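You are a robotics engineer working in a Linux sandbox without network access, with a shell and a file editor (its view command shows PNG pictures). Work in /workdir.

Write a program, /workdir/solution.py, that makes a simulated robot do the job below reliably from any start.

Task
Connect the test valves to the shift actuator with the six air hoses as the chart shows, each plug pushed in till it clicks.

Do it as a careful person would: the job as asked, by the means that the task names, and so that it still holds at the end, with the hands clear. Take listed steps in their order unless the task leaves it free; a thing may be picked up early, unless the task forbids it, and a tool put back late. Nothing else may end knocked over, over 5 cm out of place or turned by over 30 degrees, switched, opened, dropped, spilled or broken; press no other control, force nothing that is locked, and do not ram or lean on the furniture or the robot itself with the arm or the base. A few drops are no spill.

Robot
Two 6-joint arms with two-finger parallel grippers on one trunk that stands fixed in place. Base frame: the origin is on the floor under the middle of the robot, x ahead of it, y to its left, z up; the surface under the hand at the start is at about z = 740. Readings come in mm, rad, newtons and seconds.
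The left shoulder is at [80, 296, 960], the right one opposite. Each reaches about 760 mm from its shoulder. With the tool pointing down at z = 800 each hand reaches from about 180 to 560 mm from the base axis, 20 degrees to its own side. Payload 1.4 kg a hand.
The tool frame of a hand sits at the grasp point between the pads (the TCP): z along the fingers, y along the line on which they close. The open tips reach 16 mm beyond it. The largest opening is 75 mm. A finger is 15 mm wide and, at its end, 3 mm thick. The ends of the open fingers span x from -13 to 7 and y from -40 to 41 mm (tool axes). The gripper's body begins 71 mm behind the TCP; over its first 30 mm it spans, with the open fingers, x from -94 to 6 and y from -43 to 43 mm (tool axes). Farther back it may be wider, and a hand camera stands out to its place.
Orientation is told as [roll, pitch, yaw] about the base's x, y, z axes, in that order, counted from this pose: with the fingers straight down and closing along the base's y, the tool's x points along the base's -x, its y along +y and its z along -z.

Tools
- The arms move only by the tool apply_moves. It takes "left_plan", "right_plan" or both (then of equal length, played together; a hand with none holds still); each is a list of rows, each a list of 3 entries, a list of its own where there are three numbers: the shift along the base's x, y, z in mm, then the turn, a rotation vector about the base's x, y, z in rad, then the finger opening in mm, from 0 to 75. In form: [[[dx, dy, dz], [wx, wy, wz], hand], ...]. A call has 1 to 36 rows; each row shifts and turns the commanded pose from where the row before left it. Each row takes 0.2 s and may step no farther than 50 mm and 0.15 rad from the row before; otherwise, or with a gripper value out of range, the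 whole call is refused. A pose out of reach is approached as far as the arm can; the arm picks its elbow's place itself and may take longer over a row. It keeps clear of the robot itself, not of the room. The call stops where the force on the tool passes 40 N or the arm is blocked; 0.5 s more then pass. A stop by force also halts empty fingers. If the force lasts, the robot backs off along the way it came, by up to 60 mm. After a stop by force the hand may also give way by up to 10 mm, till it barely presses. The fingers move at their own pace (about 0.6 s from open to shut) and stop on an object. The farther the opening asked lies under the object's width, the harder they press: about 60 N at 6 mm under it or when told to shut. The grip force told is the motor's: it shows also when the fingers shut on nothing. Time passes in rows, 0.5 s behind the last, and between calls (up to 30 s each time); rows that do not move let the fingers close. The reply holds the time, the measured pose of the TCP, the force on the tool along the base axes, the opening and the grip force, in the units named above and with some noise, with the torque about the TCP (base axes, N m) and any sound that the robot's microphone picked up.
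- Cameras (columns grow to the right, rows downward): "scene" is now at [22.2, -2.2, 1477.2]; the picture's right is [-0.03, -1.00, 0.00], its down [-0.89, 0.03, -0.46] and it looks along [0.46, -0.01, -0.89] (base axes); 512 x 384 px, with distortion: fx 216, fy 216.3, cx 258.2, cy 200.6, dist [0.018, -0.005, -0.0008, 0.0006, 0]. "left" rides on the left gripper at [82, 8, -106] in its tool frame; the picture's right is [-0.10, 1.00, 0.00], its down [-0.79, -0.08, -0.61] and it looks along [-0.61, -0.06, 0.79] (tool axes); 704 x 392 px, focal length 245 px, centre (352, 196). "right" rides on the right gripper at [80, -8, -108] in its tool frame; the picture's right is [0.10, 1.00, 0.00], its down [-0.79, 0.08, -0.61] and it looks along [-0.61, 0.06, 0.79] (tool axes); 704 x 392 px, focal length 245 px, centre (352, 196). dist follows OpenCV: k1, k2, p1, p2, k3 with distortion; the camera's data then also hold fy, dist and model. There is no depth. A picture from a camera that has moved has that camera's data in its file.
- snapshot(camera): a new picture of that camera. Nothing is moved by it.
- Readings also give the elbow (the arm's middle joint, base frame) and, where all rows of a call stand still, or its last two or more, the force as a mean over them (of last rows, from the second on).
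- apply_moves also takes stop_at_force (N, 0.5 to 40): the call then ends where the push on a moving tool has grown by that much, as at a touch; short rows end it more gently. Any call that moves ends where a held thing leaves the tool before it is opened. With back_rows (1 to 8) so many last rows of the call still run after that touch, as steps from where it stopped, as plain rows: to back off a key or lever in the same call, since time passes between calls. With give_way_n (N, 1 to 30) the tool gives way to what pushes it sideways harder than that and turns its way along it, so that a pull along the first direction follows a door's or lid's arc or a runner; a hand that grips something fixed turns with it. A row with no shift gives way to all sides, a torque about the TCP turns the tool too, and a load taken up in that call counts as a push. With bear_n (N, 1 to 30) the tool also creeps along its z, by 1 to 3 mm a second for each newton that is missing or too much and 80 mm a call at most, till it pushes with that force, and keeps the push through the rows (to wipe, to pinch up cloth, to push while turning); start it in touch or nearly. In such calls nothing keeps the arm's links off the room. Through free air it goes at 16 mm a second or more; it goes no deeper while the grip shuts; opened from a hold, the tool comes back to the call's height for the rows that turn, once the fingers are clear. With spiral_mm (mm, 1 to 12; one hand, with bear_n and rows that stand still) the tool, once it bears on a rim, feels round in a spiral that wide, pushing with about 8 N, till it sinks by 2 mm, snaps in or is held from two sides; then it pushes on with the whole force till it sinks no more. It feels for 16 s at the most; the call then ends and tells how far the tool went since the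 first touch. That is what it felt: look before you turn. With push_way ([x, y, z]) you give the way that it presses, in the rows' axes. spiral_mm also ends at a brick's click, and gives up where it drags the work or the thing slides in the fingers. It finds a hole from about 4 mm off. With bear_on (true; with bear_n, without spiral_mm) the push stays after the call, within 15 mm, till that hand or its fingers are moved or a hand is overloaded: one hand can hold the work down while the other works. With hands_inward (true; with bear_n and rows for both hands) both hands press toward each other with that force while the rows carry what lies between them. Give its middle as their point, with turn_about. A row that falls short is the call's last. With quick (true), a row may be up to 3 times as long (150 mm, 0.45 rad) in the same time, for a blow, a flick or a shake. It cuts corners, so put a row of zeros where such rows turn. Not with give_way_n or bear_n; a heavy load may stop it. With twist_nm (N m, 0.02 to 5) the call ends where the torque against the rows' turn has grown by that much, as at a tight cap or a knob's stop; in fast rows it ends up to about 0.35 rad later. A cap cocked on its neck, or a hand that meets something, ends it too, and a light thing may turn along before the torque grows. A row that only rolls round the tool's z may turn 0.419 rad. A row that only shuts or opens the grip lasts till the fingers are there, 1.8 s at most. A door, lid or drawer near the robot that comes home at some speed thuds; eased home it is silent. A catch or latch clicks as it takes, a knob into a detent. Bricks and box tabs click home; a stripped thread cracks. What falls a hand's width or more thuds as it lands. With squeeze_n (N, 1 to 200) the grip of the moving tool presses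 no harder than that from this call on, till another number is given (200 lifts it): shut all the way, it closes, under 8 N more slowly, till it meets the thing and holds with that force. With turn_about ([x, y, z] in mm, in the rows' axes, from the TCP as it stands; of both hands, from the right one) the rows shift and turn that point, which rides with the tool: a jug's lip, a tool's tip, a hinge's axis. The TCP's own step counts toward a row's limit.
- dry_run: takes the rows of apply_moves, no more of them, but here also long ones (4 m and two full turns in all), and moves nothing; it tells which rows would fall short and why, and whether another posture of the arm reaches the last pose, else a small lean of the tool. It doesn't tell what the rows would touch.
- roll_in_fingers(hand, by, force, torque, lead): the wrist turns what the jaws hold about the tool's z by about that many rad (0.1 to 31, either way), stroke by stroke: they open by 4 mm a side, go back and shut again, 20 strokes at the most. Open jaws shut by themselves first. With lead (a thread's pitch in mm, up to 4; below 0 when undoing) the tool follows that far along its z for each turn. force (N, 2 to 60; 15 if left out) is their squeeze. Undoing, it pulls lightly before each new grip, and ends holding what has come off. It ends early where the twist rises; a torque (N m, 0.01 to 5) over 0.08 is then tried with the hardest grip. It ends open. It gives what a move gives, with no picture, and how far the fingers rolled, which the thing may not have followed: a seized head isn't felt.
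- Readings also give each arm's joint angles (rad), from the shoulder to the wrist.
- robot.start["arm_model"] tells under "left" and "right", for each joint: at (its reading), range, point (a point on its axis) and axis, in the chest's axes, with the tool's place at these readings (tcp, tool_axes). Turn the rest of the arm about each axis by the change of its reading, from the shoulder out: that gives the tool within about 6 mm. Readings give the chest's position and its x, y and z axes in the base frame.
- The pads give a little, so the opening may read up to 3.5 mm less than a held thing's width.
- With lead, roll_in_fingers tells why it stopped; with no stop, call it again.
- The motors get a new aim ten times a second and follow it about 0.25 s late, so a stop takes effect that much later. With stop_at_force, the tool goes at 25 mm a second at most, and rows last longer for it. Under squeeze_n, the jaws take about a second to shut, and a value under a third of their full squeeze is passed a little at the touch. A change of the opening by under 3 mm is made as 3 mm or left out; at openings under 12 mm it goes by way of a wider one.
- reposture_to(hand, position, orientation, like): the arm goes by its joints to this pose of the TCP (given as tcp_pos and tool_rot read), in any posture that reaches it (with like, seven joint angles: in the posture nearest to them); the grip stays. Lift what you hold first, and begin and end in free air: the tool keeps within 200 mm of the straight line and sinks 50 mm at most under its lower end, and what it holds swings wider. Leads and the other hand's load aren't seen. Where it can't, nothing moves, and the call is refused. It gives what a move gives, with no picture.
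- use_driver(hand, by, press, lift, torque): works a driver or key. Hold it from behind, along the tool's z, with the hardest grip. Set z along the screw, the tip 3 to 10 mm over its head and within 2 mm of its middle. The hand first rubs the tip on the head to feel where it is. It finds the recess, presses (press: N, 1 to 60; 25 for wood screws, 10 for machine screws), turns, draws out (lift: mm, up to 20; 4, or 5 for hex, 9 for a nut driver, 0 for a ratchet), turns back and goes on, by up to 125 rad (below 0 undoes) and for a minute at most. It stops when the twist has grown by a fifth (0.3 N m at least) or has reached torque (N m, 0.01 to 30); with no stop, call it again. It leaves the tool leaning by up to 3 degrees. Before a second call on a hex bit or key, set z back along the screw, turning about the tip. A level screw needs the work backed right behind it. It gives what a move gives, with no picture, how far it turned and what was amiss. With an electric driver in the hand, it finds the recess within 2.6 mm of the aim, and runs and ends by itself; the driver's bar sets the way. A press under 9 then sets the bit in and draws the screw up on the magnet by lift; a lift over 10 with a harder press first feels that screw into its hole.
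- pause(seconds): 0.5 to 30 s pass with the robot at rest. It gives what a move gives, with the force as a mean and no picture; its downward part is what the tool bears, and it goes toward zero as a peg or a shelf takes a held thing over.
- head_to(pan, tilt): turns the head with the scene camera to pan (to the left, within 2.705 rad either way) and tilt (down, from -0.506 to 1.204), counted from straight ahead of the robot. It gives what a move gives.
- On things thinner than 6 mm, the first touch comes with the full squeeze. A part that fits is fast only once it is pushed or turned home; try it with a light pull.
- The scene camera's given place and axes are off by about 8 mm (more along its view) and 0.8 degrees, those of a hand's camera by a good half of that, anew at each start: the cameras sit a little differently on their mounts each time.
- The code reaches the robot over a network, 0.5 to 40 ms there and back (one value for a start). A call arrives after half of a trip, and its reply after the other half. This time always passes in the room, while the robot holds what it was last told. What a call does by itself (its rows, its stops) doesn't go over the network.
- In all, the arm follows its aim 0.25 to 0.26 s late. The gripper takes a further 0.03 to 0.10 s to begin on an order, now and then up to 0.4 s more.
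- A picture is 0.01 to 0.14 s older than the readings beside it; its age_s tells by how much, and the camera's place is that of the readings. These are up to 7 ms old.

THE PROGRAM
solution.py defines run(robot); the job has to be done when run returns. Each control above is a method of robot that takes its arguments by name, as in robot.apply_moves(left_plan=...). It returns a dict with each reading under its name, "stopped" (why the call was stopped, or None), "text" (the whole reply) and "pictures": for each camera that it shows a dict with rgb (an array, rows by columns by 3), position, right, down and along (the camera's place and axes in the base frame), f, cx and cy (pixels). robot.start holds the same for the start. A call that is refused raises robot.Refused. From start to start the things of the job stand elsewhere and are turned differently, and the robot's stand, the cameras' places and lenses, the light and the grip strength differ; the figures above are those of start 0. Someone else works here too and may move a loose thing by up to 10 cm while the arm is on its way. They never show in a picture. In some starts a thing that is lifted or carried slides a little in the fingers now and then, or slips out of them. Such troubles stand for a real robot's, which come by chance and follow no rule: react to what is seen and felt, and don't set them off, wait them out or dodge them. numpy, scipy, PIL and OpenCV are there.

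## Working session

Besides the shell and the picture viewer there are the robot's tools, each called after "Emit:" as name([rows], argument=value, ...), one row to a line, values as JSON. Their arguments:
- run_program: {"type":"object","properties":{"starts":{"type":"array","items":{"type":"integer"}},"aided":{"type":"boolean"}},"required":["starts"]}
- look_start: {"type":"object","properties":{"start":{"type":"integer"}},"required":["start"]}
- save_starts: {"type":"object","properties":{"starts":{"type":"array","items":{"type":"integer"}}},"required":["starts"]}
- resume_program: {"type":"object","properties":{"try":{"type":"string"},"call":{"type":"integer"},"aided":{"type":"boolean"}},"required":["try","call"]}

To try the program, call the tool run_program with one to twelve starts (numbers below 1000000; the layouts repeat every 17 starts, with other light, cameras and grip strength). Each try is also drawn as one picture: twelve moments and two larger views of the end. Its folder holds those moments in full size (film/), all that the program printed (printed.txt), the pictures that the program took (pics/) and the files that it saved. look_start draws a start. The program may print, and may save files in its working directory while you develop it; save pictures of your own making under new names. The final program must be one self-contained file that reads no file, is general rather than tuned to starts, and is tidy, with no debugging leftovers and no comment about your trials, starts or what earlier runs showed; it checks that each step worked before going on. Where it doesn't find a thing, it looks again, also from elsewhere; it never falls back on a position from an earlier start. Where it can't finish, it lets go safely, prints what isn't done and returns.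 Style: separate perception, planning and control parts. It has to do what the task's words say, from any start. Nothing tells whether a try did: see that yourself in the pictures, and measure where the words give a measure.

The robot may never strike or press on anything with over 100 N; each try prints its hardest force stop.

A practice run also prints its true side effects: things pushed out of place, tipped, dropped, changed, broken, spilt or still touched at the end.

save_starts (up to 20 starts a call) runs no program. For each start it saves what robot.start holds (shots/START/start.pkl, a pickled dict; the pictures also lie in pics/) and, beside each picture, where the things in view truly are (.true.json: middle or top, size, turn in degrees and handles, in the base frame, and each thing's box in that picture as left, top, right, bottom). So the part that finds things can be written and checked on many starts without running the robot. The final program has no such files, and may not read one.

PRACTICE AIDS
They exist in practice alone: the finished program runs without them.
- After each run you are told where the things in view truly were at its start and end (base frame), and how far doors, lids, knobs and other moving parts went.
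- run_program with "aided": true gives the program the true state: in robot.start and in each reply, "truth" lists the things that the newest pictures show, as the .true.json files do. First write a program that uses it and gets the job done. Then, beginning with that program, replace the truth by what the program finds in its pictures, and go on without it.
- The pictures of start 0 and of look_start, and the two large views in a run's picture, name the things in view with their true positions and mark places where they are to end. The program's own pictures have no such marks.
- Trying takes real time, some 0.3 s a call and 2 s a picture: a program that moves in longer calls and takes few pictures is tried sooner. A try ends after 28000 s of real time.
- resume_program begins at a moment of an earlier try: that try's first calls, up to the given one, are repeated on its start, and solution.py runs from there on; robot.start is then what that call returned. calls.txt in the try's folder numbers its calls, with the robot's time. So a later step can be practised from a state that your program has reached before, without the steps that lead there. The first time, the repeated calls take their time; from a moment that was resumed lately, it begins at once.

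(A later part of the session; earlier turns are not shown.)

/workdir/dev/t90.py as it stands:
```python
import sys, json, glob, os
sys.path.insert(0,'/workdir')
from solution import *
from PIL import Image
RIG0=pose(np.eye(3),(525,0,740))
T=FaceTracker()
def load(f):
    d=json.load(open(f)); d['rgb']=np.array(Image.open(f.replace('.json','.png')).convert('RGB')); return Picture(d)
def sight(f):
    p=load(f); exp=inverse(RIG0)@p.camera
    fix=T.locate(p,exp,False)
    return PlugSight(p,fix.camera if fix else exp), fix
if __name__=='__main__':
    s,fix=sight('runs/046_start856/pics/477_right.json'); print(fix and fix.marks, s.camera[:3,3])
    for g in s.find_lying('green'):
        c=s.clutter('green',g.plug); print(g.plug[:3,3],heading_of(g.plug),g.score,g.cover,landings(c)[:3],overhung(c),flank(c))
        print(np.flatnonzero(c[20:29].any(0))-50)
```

Emit:
run_program(starts=[867,868,870,871,872,890,876,879,881])

```text
start 867: the program ran to its end; ended at 831 s after 486 calls; force stops 0; side effects: none; picture: runs/052_start867/film.png
truly, at the start (base frame, mm): blue air hose middle [344.0, 191.0, 743.0]; blue hose plug middle [475.0, 220.0, 748.0], turned -95.0 degrees; blue hose plug middle [468.0, 140.0, 748.0], turned -95.0 degrees; green air hose middle [303.0, -62.0, 744.0]; green hose plug middle [430.0, -28.0, 748.0], turned -95.0 degrees; green hose plug middle [429.0, -108.0, 748.0], turned -92.0 degrees; red air hose middle [388.0, 360.0, 743.0]; red hose plug middle [506.0, 423.0, 748.0], turned -79.0 degrees; red hose plug middle [521.0, 344.0, 748.0], turned -79.0 degrees; yellow air hose middle [332.0, -168.0, 743.0]; yellow hose plug middle [464.0, -149.0, 748.0], turned -99.0 degrees; yellow hose plug middle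 [451.0, -228.0, 748.0], turned -99.0 degrees; white air hose middle [327.0, 12.0, 744.0]; white hose plug middle [435.0, 89.0, 748.0], turned -71.0 degrees; white hose plug middle [460.0, 12.0, 748.0], turned -77.0 degrees; orange air hose middle [251.0, -400.0, 743.0]
truly, at the end (base frame, mm): blue air hose middle [418.0, 81.0, 759.0]; blue hose plug middle [508.0, 250.0, 780.0], turned -90.0 degrees; blue hose plug middle [508.0, -51.0, 780.0], turned -90.0 degrees; green air hose middle [420.0, -63.0, 758.0]; green hose plug middle [490.0, -163.0, 748.0], turned -122.0 degrees; green hose plug middle [507.0, -131.0, 780.0], turned -92.0 degrees; red air hose middle [409.0, 41.0, 770.0]; red hose plug middle [508.0, -89.0, 780.0], turned -90.0 degrees; red hose plug middle [508.0, 170.0, 780.0], turned -90.0 degrees; yellow air hose middle [427.0, -40.0, 764.0]; yellow hose plug middle [508.0, 130.0, 780.0], turned -89.0 degrees; yellow hose plug middle [508.0, -211.0, 780.0], turned -92.0 degrees; white air hose middle [434.0, -66.0, 770.0]; white hose plug middle [508.0, 90.0, 780.0], turned -90.0 degrees; white hose plug middle [508.0, -249.0, 780.0], turned -91.0 degrees; orange air hose middle [405.0, -64.0, 774.0]
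Not seen to be connected: valve 2, GEAR A

start 868: the program ran to its end; ended at 850 s after 512 calls; force stops 0; side effects: none; picture: runs/052_start868/film.png
truly, at the start (base frame, mm): blue air hose middle [319.0, 184.0, 743.0]; blue hose plug middle [449.0, 216.0, 748.0], turned -94.0 degrees; blue hose plug middle [444.0, 136.0, 748.0], turned -94.0 degrees; green air hose middle [347.0, 23.0, 743.0]; green hose plug middle [477.0, 54.0, 748.0], turned -94.0 degrees; green hose plug middle [471.0, -26.0, 748.0], turned -94.0 degrees; red air hose middle [434.0, 317.0, 743.0]; red hose plug middle [517.0, 421.0, 748.0], turned -56.0 degrees; red hose plug middle [562.0, 355.0, 748.0], turned -56.0 degrees; yellow air hose middle [268.0, -106.0, 743.0]; yellow hose plug middle [400.0, -82.0, 748.0], turned -97.0 degrees; yellow hose plug middle [390.0, -162.0, 748.0], turned -97.0 degrees; white air hose middle [251.0, 148.0, 744.0]; white hose plug middle [381.0, 177.0, 748.0], turned -95.0 degrees; white hose plug middle [374.0, 98.0, 748.0], turned -95.0 degrees; orange air hose middle [256.0, -369.0, 743.0]
truly, at the end (base frame, mm): blue air hose middle [410.0, 104.0, 758.0]; blue hose plug middle [508.0, 250.0, 780.0], turned -90.0 degrees; blue hose plug middle [508.0, -51.0, 780.0], turned -91.0 degrees; green air hose middle [429.0, 28.0, 764.0]; green hose plug middle [507.0, 210.0, 780.0], turned -90.0 degrees; green hose plug middle [508.0, -131.0, 780.0], turned -90.0 degrees; red air hose middle [408.0, 44.0, 771.0]; red hose plug middle [508.0, -89.0, 780.0], turned -91.0 degrees; red hose plug middle [508.0, 170.0, 780.0], turned -90.0 degrees; yellow air hose middle [423.0, -42.0, 760.0]; yellow hose plug middle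 [508.0, 130.0, 780.0], turned -90.0 degrees; yellow hose plug middle [508.0, -211.0, 780.0], turned -89.0 degrees; white air hose middle [425.0, -79.0, 757.0]; white hose plug middle [508.0, 90.0, 780.0], turned -90.0 degrees; white hose plug middle [508.0, -249.0, 780.0], turned -91.0 degrees; orange air hose middle [406.0, -64.0, 772.0]
All six hoses are connected.

start 870: the program ran to its end; ended at 777 s after 447 calls; force stops 0; side effects: none; picture: runs/052_start870/film.png
truly, at the start (base frame, mm): blue air hose middle [293.0, 80.0, 744.0]; blue hose plug middle [410.0, 143.0, 748.0], turned -84.0 degrees; blue hose plug middle [425.0, 64.0, 748.0], turned -81.0 degrees; green air hose middle [281.0, -95.0, 743.0]; green hose plug middle [380.0, -5.0, 748.0], turned -65.0 degrees; green hose plug middle [413.0, -78.0, 748.0], turned -65.0 degrees; red air hose middle [353.0, 379.0, 743.0]; red hose plug middle [486.0, 390.0, 748.0], turned -102.0 degrees; red hose plug middle [468.0, 312.0, 748.0], turned -102.0 degrees; yellow air hose middle [250.0, -207.0, 743.0]; yellow hose plug middle [367.0, -142.0, 748.0], turned -78.0 degrees; yellow hose plug middle [383.0, -220.0, 748.0], turned -78.0 degrees; white air hose middle [303.0, 155.0, 743.0]; white hose plug middle [435.0, 180.0, 748.0], turned -98.0 degrees; white hose plug middle [423.0, 102.0, 748.0], turned -89.0 degrees; orange air hose middle [345.0, -361.0, 743.0]
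truly, at the end (base frame, mm): blue air hose middle [447.0, 89.0, 759.0]; blue hose plug middle [508.0, 250.0, 780.0], turned -89.0 degrees; blue hose plug middle [508.0, -51.0, 780.0], turned -91.0 degrees; green air hose middle [431.0, 29.0, 762.0]; green hose plug middle [508.0, 210.0, 780.0], turned -90.0 degrees; green hose plug middle [508.0, -131.0, 780.0], turned -90.0 degrees; red air hose middle [424.0, 44.0, 763.0]; red hose plug middle [508.0, -89.0, 780.0], turned -90.0 degrees; red hose plug middle [508.0, 170.0, 780.0], turned -90.0 degrees; yellow air hose middle [421.0, -40.0, 765.0]; yellow hose plug middle [508.0, 130.0, 780.0], turned -90.0 degrees; yellow hose plug middle [508.0, -211.0, 780.0], turned -90.0 degrees; white air hose middle [429.0, -64.0, 762.0]; white hose plug middle [508.0, 90.0, 780.0], turned -91.0 degrees; white hose plug middle [507.0, -249.0, 780.0], turned -92.0 degrees; orange air hose middle [406.0, -63.0, 772.0]
All six hoses are connected.

start 871: the program ran to its end; ended at 1172 s after 736 calls; force stops 1, the hardest at 48 N; side effects: none; picture: runs/052_start871/film.png
truly, at the start (base frame, mm): blue air hose middle [331.0, 97.0, 743.0]; blue hose plug middle [459.0, 135.0, 748.0], turned -91.0 degrees; blue hose plug middle [457.0, 55.0, 748.0], turned -91.0 degrees; green air hose middle [343.0, -78.0, 743.0]; green hose plug middle [464.0, -22.0, 748.0], turned -82.0 degrees; green hose plug middle [474.0, -101.0, 748.0], turned -82.0 degrees; red air hose middle [263.0, 339.0, 743.0]; red hose plug middle [396.0, 346.0, 748.0], turned -105.0 degrees; red hose plug middle [376.0, 268.0, 748.0], turned -104.0 degrees; yellow air hose middle [314.0, -198.0, 743.0]; yellow hose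 plug middle [436.0, -145.0, 748.0], turned -84.0 degrees; yellow hose plug middle [444.0, -225.0, 748.0], turned -84.0 degrees; white air hose middle [333.0, 153.0, 744.0]; white hose plug middle [466.0, 171.0, 748.0], turned -101.0 degrees; white hose plug middle [451.0, 92.0, 748.0], turned -100.0 degrees; orange air hose middle [329.0, -353.0, 743.0]
truly, at the end (base frame, mm): blue air hose middle [412.0, 105.0, 756.0]; blue hose plug middle [508.0, 250.0, 780.0], turned -90.0 degrees; blue hose plug middle [508.0, -51.0, 780.0], turned -90.0 degrees; green air hose middle [431.0, 48.0, 757.0]; green hose plug middle [508.0, 210.0, 780.0], turned -90.0 degrees; green hose plug middle [508.0, -131.0, 780.0], turned -90.0 degrees; red air hose middle [408.0, 42.0, 770.0]; red hose plug middle [508.0, -89.0, 780.0], turned -90.0 degrees; red hose plug middle [508.0, 170.0, 780.0], turned -90.0 degrees; yellow air hose middle [424.0, -42.0, 757.0]; yellow hose plug middle [508.0, 130.0, 780.0], turned -90.0 degrees; yellow hose plug middle [508.0, -211.0, 780.0], turned -91.0 degrees; white air hose middle [429.0, -68.0, 760.0]; white hose plug middle [508.0, 90.0, 780.0], turned -90.0 degrees; white hose plug middle [508.0, -249.0, 780.0], turned -91.0 degrees; orange air hose middle [413.0, -60.0, 768.0]
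All six hoses are connected.

start 872: the program ran to its end; ended at 1105 s after 702 calls; force stops 0; side effects: none; picture: runs/052_start872/film.png
truly, at the start (base frame, mm): blue air hose middle [285.0, 169.0, 744.0]; blue hose plug middle [410.0, 215.0, 748.0], turned -87.0 degrees; blue hose plug middle [414.0, 137.0, 748.0], turned -91.0 degrees; green air hose middle [321.0, -81.0, 743.0]; green hose plug middle [446.0, -33.0, 748.0], turned -86.0 degrees; green hose plug middle [451.0, -113.0, 748.0], turned -86.0 degrees; red air hose middle [361.0, 373.0, 743.0]; red hose plug middle [494.0, 358.0, 748.0], turned -114.0 degrees; red hose plug middle [461.0, 285.0, 748.0], turned -114.0 degrees; yellow air hose middle [301.0, -200.0, 743.0]; yellow hose plug middle [427.0, -155.0, 748.0], turned -87.0 degrees; yellow hose plug middle [431.0, -235.0, 748.0], turned -87.0 degrees; white air hose middle [287.0, 75.0, 744.0]; white hose plug middle [420.0, 88.0, 748.0], turned -99.0 degrees; white hose plug middle [404.0, 9.0, 748.0], turned -101.0 degrees; orange air hose middle [308.0, -355.0, 743.0]
truly, at the end (base frame, mm): blue air hose middle [410.0, 96.0, 757.0]; blue hose plug middle [508.0, 250.0, 780.0], turned -90.0 degrees; blue hose plug middle [508.0, -51.0, 780.0], turned -90.0 degrees; green air hose middle [429.0, 36.0, 762.0]; green hose plug middle [508.0, 210.0, 780.0], turned -89.0 degrees; green hose plug middle [508.0, -131.0, 780.0], turned -91.0 degrees; red air hose middle [408.0, 43.0, 771.0]; red hose plug middle [508.0, -89.0, 780.0], turned -90.0 degrees; red hose plug middle [508.0, 170.0, 780.0], turned -90.0 degrees; yellow air hose middle [449.0, -60.0, 760.0]; yellow hose plug middle [508.0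, 130.0, 780.0], turned -90.0 degrees; yellow hose plug middle [508.0, -211.0, 780.0], turned -90.0 degrees; white air hose middle [425.0, -77.0, 759.0]; white hose plug middle [507.0, 90.0, 780.0], turned -89.0 degrees; white hose plug middle [508.0, -249.0, 780.0], turned -90.0 degrees; orange air hose middle [425.0, -64.0, 763.0]
All six hoses are connected.

start 890: the program ran to its end; ended at 874 s after 536 calls; force stops 0; side effects: none; picture: runs/052_start890/film.png
truly, at the start (base frame, mm): blue air hose middle [276.0, 212.0, 743.0]; blue hose plug middle [407.0, 235.0, 748.0], turned -98.0 degrees; blue hose plug middle [397.0, 155.0, 748.0], turned -98.0 degrees; green air hose middle [253.0, 57.0, 743.0]; green hose plug middle [386.0, 65.0, 748.0], turned -104.0 degrees; green hose plug middle [367.0, -12.0, 748.0], turned -104.0 degrees; red air hose middle [327.0, 399.0, 743.0]; red hose plug middle [461.0, 401.0, 748.0], turned -107.0 degrees; red hose plug middle [438.0, 324.0, 748.0], turned -107.0 degrees; yellow air hose middle [341.0, -66.0, 743.0]; yellow hose plug middle [474.0, -55.0, 748.0], turned -103.0 degrees; yellow hose plug middle [457.0, -133.0, 748.0], turned -103.0 degrees; white air hose middle [343.0, 96.0, 744.0]; white hose plug middle [468.0, 143.0, 748.0], turned -90.0 degrees; white hose plug middle [468.0, 63.0, 748.0], turned -90.0 degrees; orange air hose middle [335.0, -256.0, 743.0]
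truly, at the end (base frame, mm): blue air hose middle [409.0, 99.0, 758.0]; blue hose plug middle [508.0, 250.0, 780.0], turned -90.0 degrees; blue hose plug middle [508.0, -51.0, 780.0], turned -90.0 degrees; green air hose middle [426.0, 42.0, 761.0]; green hose plug middle [508.0, 210.0, 780.0], turned -90.0 degrees; green hose plug middle [508.0, -131.0, 780.0], turned -90.0 degrees; red air hose middle [409.0, 43.0, 771.0]; red hose plug middle [508.0, -89.0, 780.0], turned -90.0 degrees; red hose plug middle [508.0, 170.0, 780.0], turned -90.0 degrees; yellow air hose middle [422.0, -45.0, 761.0]; yellow hose plug middle [508.0, 130.0, 780.0], turned -91.0 degrees; yellow hose plug middle [508.0, -211.0, 780.0], turned -90.0 degrees; white air hose middle [451.0, -52.0, 770.0]; white hose plug middle [507.0, 90.0, 780.0], turned -90.0 degrees; white hose plug middle [507.0, -249.0, 780.0], turned -92.0 degrees; orange air hose middle [392.0, -61.0, 760.0]
All six hoses are connected.

start 876: the program ran to its end; ended at 806 s after 479 calls; force stops 0; side effects: none; picture: runs/052_start876/film.png
truly, at the start (base frame, mm): blue air hose middle [343.0, 183.0, 743.0]; blue hose plug middle [469.0, 228.0, 748.0], turned -88.0 degrees; blue hose plug middle [472.0, 148.0, 748.0], turned -88.0 degrees; green air hose middle [341.0, -53.0, 743.0]; green hose plug middle [473.0, -30.0, 748.0], turned -98.0 degrees; green hose plug middle [462.0, -109.0, 748.0], turned -98.0 degrees; red air hose middle [266.0, 193.0, 744.0]; red hose plug middle [377.0, 267.0, 748.0], turned -74.0 degrees; red hose plug middle [399.0, 191.0, 748.0], turned -73.0 degrees; yellow air hose middle [256.0, -230.0, 743.0]; yellow hose plug middle [354.0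, -140.0, 748.0], turned -65.0 degrees; yellow hose plug middle [389.0, -212.0, 748.0], turned -65.0 degrees; white air hose middle [277.0, 68.0, 743.0]; white hose plug middle [410.0, 82.0, 748.0], turned -102.0 degrees; white hose plug middle [393.0, 3.0, 748.0], turned -102.0 degrees; orange air hose middle [332.0, -341.0, 743.0]
truly, at the end (base frame, mm): blue air hose middle [409.0, 100.0, 757.0]; blue hose plug middle [508.0, 250.0, 780.0], turned -90.0 degrees; blue hose plug middle [508.0, -51.0, 780.0], turned -90.0 degrees; green air hose middle [425.0, 38.0, 760.0]; green hose plug middle [508.0, 210.0, 780.0], turned -89.0 degrees; green hose plug middle [508.0, -131.0, 780.0], turned -90.0 degrees; red air hose middle [410.0, 41.0, 772.0]; red hose plug middle [508.0, -89.0, 780.0], turned -90.0 degrees; red hose plug middle [508.0, 170.0, 780.0], turned -90.0 degrees; yellow air hose middle [426.0, -45.0, 756.0]; yellow hose plug middle [508.0, 130.0, 780.0], turned -89.0 degrees; yellow hose plug middle [508.0, -211.0, 780.0], turned -90.0 degrees; white air hose middle [424.0, -80.0, 758.0]; white hose plug middle [508.0, 90.0, 780.0], turned -90.0 degrees; white hose plug middle [508.0, -249.0, 780.0], turned -90.0 degrees; orange air hose middle [406.0, -63.0, 773.0]
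All six hoses are connected.

start 879: the program ran to its end; ended at 707 s after 444 calls; force stops 0; side effects: none; picture: runs/052_start879/film.png
truly, at the start (base frame, mm): blue air hose middle [295.0, 188.0, 744.0]; blue hose plug middle [425.0, 218.0, 748.0], turned -92.0 degrees; blue hose plug middle [419.0, 137.0, 748.0], turned -96.0 degrees; green air hose middle [255.0, -78.0, 743.0]; green hose plug middle [369.0, -5.0, 748.0], turned -70.0 degrees; green hose plug middle [387.0, -82.0, 748.0], turned -75.0 degrees; red air hose middle [377.0, 281.0, 743.0]; red hose plug middle [459.0, 386.0, 748.0], turned -55.0 degrees; red hose plug middle [505.0, 321.0, 748.0], turned -55.0 degrees; yellow air hose middle [259.0, -209.0, 743.0]; yellow hose plug middle [388.0, -167.0, 748.0], turned -87.0 degrees; yellow hose plug middle [384.0, -245.0, 748.0], turned -93.0 degrees; white air hose middle [319.0, 44.0, 743.0]; white hose plug middle [441.0, 83.0, 748.0], turned -84.0 degrees; white hose plug middle [450.0, 4.0, 748.0], turned -84.0 degrees; orange air hose middle [332.0, -305.0, 743.0]
truly, at the end (base frame, mm): blue air hose middle [409.0, 100.0, 758.0]; blue hose plug middle [508.0, 250.0, 780.0], turned -90.0 degrees; blue hose plug middle [508.0, -51.0, 780.0], turned -90.0 degrees; green air hose middle [424.0, 38.0, 760.0]; green hose plug middle [508.0, 210.0, 780.0], turned -90.0 degrees; green hose plug middle [508.0, -131.0, 780.0], turned -90.0 degrees; red air hose middle [408.0, 43.0, 771.0]; red hose plug middle [508.0, -89.0, 780.0], turned -90.0 degrees; red hose plug middle [508.0, 170.0, 780.0], turned -90.0 degrees; yellow air hose middle [422.0, -41.0, 762.0]; yellow hose plug middle [508.0, 130.0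, 780.0], turned -89.0 degrees; yellow hose plug middle [508.0, -211.0, 780.0], turned -90.0 degrees; white air hose middle [423.0, -78.0, 758.0]; white hose plug middle [508.0, 90.0, 780.0], turned -89.0 degrees; white hose plug middle [508.0, -249.0, 780.0], turned -90.0 degrees; orange air hose middle [412.0, -65.0, 766.0]
All six hoses are connected.

start 881: the program ran to its end; ended at 765 s after 450 calls; force stops 0; side effects: none; picture: runs/052_start881/film.png
truly, at the start (base frame, mm): blue air hose middle [281.0, 196.0, 743.0]; blue hose plug middle [408.0, 238.0, 748.0], turned -89.0 degrees; blue hose plug middle [409.0, 158.0, 748.0], turned -89.0 degrees; green air hose middle [249.0, 21.0, 744.0]; green hose plug middle [370.0, 69.0, 748.0], turned -87.0 degrees; green hose plug middle [381.0, -10.0, 748.0], turned -86.0 degrees; red air hose middle [363.0, 377.0, 743.0]; red hose plug middle [495.0, 395.0, 748.0], turned -99.0 degrees; red hose plug middle [482.0, 316.0, 748.0], turned -99.0 degrees; yellow air hose middle [321.0, -51.0, 743.0]; yellow hose plug middle [454.0, -54.0, 748.0], turned -109.0 degrees; yellow hose plug middle [429.0, -130.0, 748.0], turned -109.0 degrees; white air hose middle [334.0, 54.0, 743.0]; white hose plug middle [456.0, 108.0, 748.0], turned -84.0 degrees; white hose plug middle [465.0, 28.0, 748.0], turned -84.0 degrees; orange air hose middle [380.0, -399.0, 743.0]
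truly, at the end (base frame, mm): blue air hose middle [412.0, 102.0, 754.0]; blue hose plug middle [508.0, 250.0, 780.0], turned -90.0 degrees; blue hose plug middle [508.0, -51.0, 780.0], turned -90.0 degrees; green air hose middle [432.0, 37.0, 766.0]; green hose plug middle [507.0, 210.0, 780.0], turned -91.0 degrees; green hose plug middle [507.0, -131.0, 780.0], turned -89.0 degrees; red air hose middle [408.0, 43.0, 772.0]; red hose plug middle [508.0, -89.0, 780.0], turned -90.0 degrees; red hose plug middle [508.0, 170.0, 780.0], turned -90.0 degrees; yellow air hose middle [423.0, -43.0, 758.0]; yellow hose plug middle [508.0, 130.0, 780.0], turned -90.0 degrees; yellow hose plug middle [508.0, -211.0, 780.0], turned -90.0 degrees; white air hose middle [425.0, -75.0, 759.0]; white hose plug middle [508.0, 90.0, 780.0], turned -90.0 degrees; white hose plug middle [508.0, -249.0, 780.0], turned -90.0 degrees; orange air hose middle [412.0, -64.0, 767.0]
All six hoses are connected.
```

```bash
cd /workdir && cat runs/052_start867/printed.txt | tail -20; ls runs/052_start867 runs/052_start867/pics | head -30; ls runs/052_start867/pics | wc -l; cat dev/fin_s.py; cat dev/fin_e.py; wc -l src/*.py
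```

```text
Not seen to be connected: valve 2, GEAR A
runs/052_start867:
calls.txt
film
film.png
pics
printed.txt
solution.py

runs/052_start867/pics:
000_left.json
000_left.png
000_right.json
000_right.png
000_scene.json
000_scene.png
003_left.json
003_left.png
006_left.json
006_left.png
008_left.json
008_left.png
011_left.json
011_left.png
012_left.json
012_left.png
014_right.json
014_right.png
017_right.json
017_right.png
019_right.json
356
"""Top views (stitched from both hands) at each survey of a final run: python dev/fin_s.py RUN first count"""
exec(open('/workdir/dev/t90.py').read().split("if __name__")[0])
run=sys.argv[1]; first=int(sys.argv[2]); count=int(sys.argv[3])
fs=sorted(glob.glob(f'runs/{run}/pics/*_left.json')+glob.glob(f'runs/{run}/pics/*_right.json'), key=lambda f:int(os.path.basename(f).split('_')[0]))
D=[json.load(open(f)) for f in fs]
num=lambda f:int(os.path.basename(f).split('_')[0])
pairs=[i for i in range(3,len(fs)-1) if 'left' in fs[i] and 'right' in fs[i+1] and num(fs[i+1])==num(fs[i])+1 and D[i]['position'][2]>1080 and D[i+1]['position'][2]>1080]
high=[i for i in pairs if D[i]['position'][0]>205 and i-2 in pairs]
print(len(high),[num(fs[i]) for i in high])
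P=grid(np.arange(330,-330,-1.25),np.arange(20,-330,-1.25),5)[...,[1,0,2]]
tiles=[]
for n,i in list(enumerate(high))[first:first+count]:
    im=np.zeros(P.shape[:2]+(3,),np.uint8)
    for k in (i-2,i-1,i,i+1):
        s,_=sight(fs[k]); px=s.picture.pixels(P,s.camera)
        m=s.picture.holds(px)&(P[...,1]*s.camera[1,3]>=0)
        im[m]=sample(s.picture.rgb,px)[m][:,::-1]
    cv2.putText(im,f'{n} #{num(fs[i])}',(3,14),0,0.5,(0,255,255),1); tiles.append(im)
while len(tiles)%3: tiles.append(np.zeros_like(tiles[0]))
cv2.imwrite('v/m.png',np.vstack([np.hstack(tiles[i:i+3]) for i in range(0,len(tiles),3)]))
"""Last low views of final runs: python dev/fin_e.py RUN..."""
import sys, json, glob, os
import numpy as np, cv2
rows=[]
for run in sys.argv[1:]:
    row=[]
    for side in ('left','right'):
        fs=sorted(glob.glob(f'runs/{run}/pics/*_{side}.json'), key=lambda f:int(os.path.basename(f).split('_')[0]))
        f=fs[-1]
        im=cv2.imread(f.replace('.json','.png'))[::-1,::-1]
        im=np.ascontiguousarray(im[150:392,150:704] if side=='left' else im[150:392,0:554])
        im=cv2.resize(im,None,fx=1.4,fy=1.4,interpolation=cv2.INTER_CUBIC)
        cv2.putText(im,run+' '+os.path.basename(f)[:-5],(3,14),0,0.5,(0,255,255),1)
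        row.append(im)
    rows.append(np.hstack(row))
cv2.imwrite('v/m.png',np.vstack(rows))
   111 src/a_head.py
   222 src/b_face.py
   109 src/b_rig.py
   322 src/c_plug.py
    71 src/c_trail.py
   524 src/d_plan.py
   239 src/e_arm.py
   279 src/f_hand.py
   187 src/g_job.py
  2064 total
```

View /workdir/runs/052_start867/film.png

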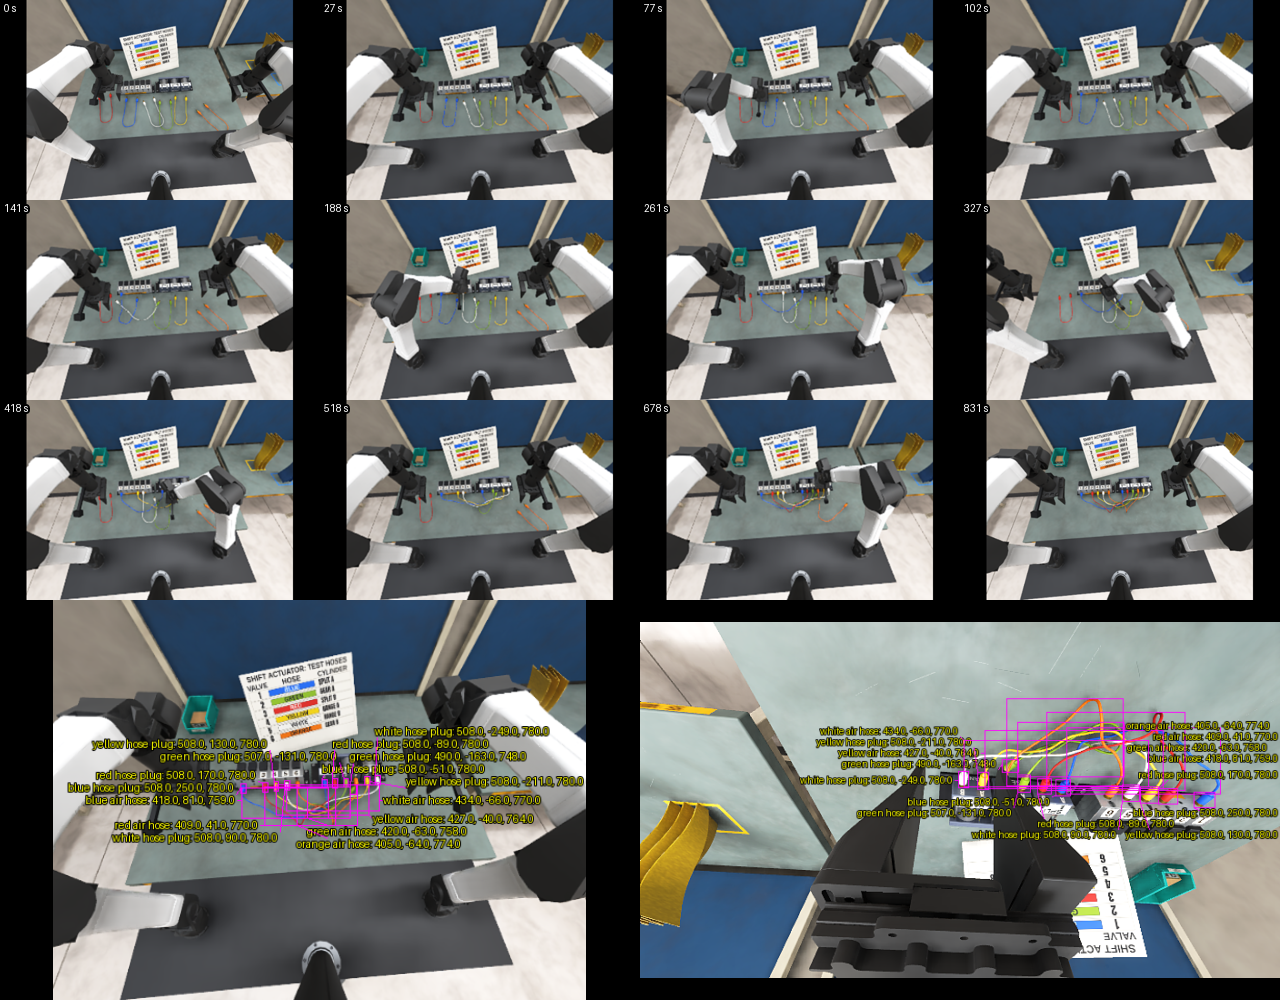

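```bash
cd /workdir && python dev/fin_s.py 052_start867 0 12 && cp v/m.png v/m867a.png && python dev/fin_s.py 052_start867 12 12 && cp v/m.png v/m867b.png; cat src/g_job.py
```

```text
17 [39, 71, 95, 128, 162, 197, 219, 250, 308, 340, 358, 386, 418, 448, 469, 490, 517]
17 [39, 71, 95, 128, 162, 197, 219, 250, 308, 340, 358, 386, 418, 448, 469, 490, 517]


class Job:
    """The whole task: look, plan one step, do it, and look again.
    `pushes` counts how often a plug has been pushed home in each socket; in those `seated` it is taken to be still."""

    STEPS, PUSHES = 60, 5
    CHART_VIEWS = (((-65, 120, 275), 1.1, -0.1), ((-40, 20, 295), 1.1), ((-110, 200, 260), 1.15, -0.3),
                   ((-90, 90, 250), 1.1, -0.1))

    def __init__(self, robot):
        self.robot, tracker = robot, FaceTracker()
        self.hands = {hand: Hand(robot, hand, tracker) for hand in HANDS}
        self.chart, self.seated, self.pushes = {}, set(), Counter()

    def _find_rig(self):
        """Finds the two blocks with the scene camera, if need be with the hands aside and the head turned."""
        rig = find_rig(Picture(self.robot.start["pictures"]["scene"]))
        if rig is None:
            for hand in self.hands.values():
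                hand.go_to((300, 450, TABLE_Z + 260), 0)
        for pan in (0.0, 0.4, -0.4):
            if rig is None:
                self.robot.head_to(pan=pan, tilt=1.05)
                rig = find_rig(Picture(self.robot.snapshot(camera="scene")["pictures"]["scene"]))
        if rig is None:
            raise Halted("the valves and the actuator don't show")
        return rig

    def _read_chart(self):
        """Reads the chart from one place after the other till two readings agree."""
        readings = []
        for view in self.CHART_VIEWS:
            for hand in reversed(self.hands.values()):
                hand.go_to(*view)
                chart = read_chart(hand.look(fix=False).picture)
                hand.go_to(*Hand.HIGH)
                if chart and chart in readings:
                    return chart
                readings.append(chart)
        raise Halted("the chart can't be read")

    def prepare(self):
        rig = self._find_rig()
        for hand in self.hands.values():
            hand.refer_to(rig)
        self.hands["right"].go_to(*Hand.HIGH)
        for hand in self.hands.values():
            hand.calibrate()
        self.chart = self._read_chart()

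    def _sights(self, lookout):
        for hand in self.hands.values():
            with suppress(Halted):
                hand.go_to(*lookout)
        return [hand.look() for hand in self.hands.values()]

    def _sightings(self, sight):
        """The plugs in one picture that are not known to be home."""
        standing = [sighting for colour, sockets in self.chart.items() for socket in set(sockets) - self.seated
                    if (sighting := sight.in_socket(colour, socket))]
        eye = sight.camera[:3, 3]
        seats = [plug[:3, 3] for plug in (*map(seated_at, self.seated), *(sighting.plug for sighting in standing))]
        shadows = [lying_at(eye + (seat - eye) * (eye[2] - PLUG_RADIUS) / (eye[2] - seat[2]), 0) for seat in seats]
        return standing + [sighting for colour, sockets in self.chart.items() if set(sockets) - self.seated
                           for sighting in sight.find_lying(colour)
                           if all(apart(sighting.plug, shadow) > 15 for shadow in shadows)]

    def _loose_plugs(self):
        """The plugs that are not home yet, with their hoses, sought from one place after the other till all show."""
        rear, high = self._sights(Hand.REAR), self._sights(Hand.HIGH)
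        overview, sightings = Overview(rear + high), []
        for sights in chain([high, rear], map(self._sights, (Hand.NEAR, Hand.ASIDE, Hand.LOW))):
            sightings = distinct(sightings + [sighting for sight in sights for sighting in self._sightings(sight)])
            loose = [sighting for colour, sockets in self.chart.items()
                     for sighting in [s for s in sightings if s.colour == colour][:len(set(sockets) - self.seated)]]
            note("loose", [(s.colour, s.plug[:2, 3].round().astype(int).tolist(), round(heading_of(s.plug) * 57.3), round(float(s.score), 2), s.cover or s.socket) for s in sightings])  #dev
            if sum(sighting.score > 0.4 for sighting in loose) + len(self.seated) == len(SOCKETS):
                break
        loose = [replace(sighting, trail=overview.trail(sighting)) for sighting in loose]
        for colour, sockets in self.chart.items():
            shown = [s.plug for s in loose if s.colour == colour] + [seated_at(y) for y in sockets if y in self.seated]
            if len(shown) < 2 and not all(self.pushes[y] for y in sockets):
                loose += filter(None, [overview.hidden_plug(colour, shown)])
                note("hidden", colour, loose[-1].colour, loose[-1].plug[:2, 3])  #dev
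        return loose

    def _flush(self, sights):
        """The sockets in which these pictures show the right plug flush, or nearly so where pushing didn't help."""
        flush = set()
        for colour, socket in ((colour, socket) for colour, sockets in self.chart.items() for socket in sockets):
            gaps = [SEATED_X - seen.plug[0, 3] for sight in sights if (seen := sight.in_socket(colour, socket))]
            note("home", colour, socket, np.array(gaps))  #dev
            if gaps and np.median(gaps) < (1.2 if self.pushes[socket] < 3 else 3):
                flush.add(socket)
        return flush

    def _seen_home(self):
        """The sockets that are seen to be done. Those in doubt are looked at from close by as well."""
        sights = self._sights(Hand.LOW) + self._sights(Hand.CLOSE)
        home = self._flush(sights)
        for aside, socket in product((0, 40), sorted(self.seated)):
            if socket not in home:
                hand = self.hands[HANDS[socket < 0]]
                with suppress(Halted):
                    self._make_room(hand, [seated_at(socket)])
                    hand.go_to((-95, abs(socket) + aside, 110), 0.4)
                    sights.append(hand.look())
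                    home = self._flush(sights)
        return home

    def _make_room(self, hand, places):
        """Takes the idle hand out of the way where the working one comes over to its side."""
        idle = next(other for other in self.hands.values() if other is not hand)
        if min(abs(idle.tool[1, 3]) - SIDE[idle.hand] * place[1, 3] for place in places) < 270:
            idle.go_to(*Hand.ASIDE)

    def _do(self, step, hand):
        self._make_room(hand, [step.sighting.plug if step.hold is None else step.hold, step.target])
        if step.hold is not None:
            return hand.pull(step.sighting.colour, step.grasp, step.hold, step.target)
        hand.pick(step.sighting, step.grasp, step.misses)
        if step.socket is None:
            return hand.lay_down(step.target, step.over_mate)
        if step.sighting.socket is None:
            hand.bring_before(step.target, step.over_mate)
        elif self.pushes[step.socket]:
            return hand.push_back(step.target)
        hand.plug_in(step.target)

    def _try(self, step):
        """Does one step. Tells whether the plug was taken, and whether it got where it should."""
        hand = self.hands[step.hand]
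        note("STEP", step.hand, step.sighting.colour, step.sighting.plug[:2, 3], step.socket, step.target[:2, 3], tuple(step.grasp), "" if step.hold is None else f"PULL {step.hold[:2, 3]}")  #dev
        LOG.append(("step", step.hand, step.sighting.colour, step.sighting.plug, step.socket, step.target))  #dev
        hand.clicks, hand.gripped = 0, None
        try:
            self._do(step, hand)
            done = True
        except Halted as trouble:
            note("TROUBLE", trouble)  #dev
            done = step.socket is not None and hand.clicks > 0
            hand.give_up(step.refuge)
        with suppress(Halted):
            hand.go_to(*Hand.REAR)
        return done or hand.gripped is not None, done

    def work(self):
        planner = Planner(self.chart, self.hands)
        for _ in range(self.STEPS):
            if len(self.seated) == len(SOCKETS):
                self.seated = self._seen_home()
            if len(self.seated) == len(SOCKETS):
                return
            loose = [sighting for sighting in self._loose_plugs() if self.pushes[sighting.socket] < self.PUSHES]
            step = planner.next_step(loose, self.seated)
            if step is None:
                break
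            taken, done = self._try(step)
            planner.record(step, taken, done)
            if done and step.socket is not None:
                self.seated.add(step.socket)
                self.pushes[step.socket] += 1
        self.seated = self._seen_home()

    def finish(self):
        """Takes the hands clear and tells what is left to do."""
        for hand in self.hands.values() if self.chart else ():
            with suppress(Halted):
                hand.go_to(*Hand.HIGH)
                hand.look()  #dev
        names = {y: f"valve {number}" for number, y in VALVES.items()} | {y: name for name, y in PORTS.items()}
        left_over = [name for y, name in names.items() if y not in self.seated]
        print("Not seen to be connected: " + ", ".join(left_over) if left_over else "All six hoses are connected.")


def run(robot):
    job = Job(robot)
    try:
        job.prepare()
        job.work()
    except Halted as trouble:
        print("Stopped:", trouble)
    finally:  #dev
        dump(robot)  #dev
    job.finish()
    dump(robot)  #dev
```

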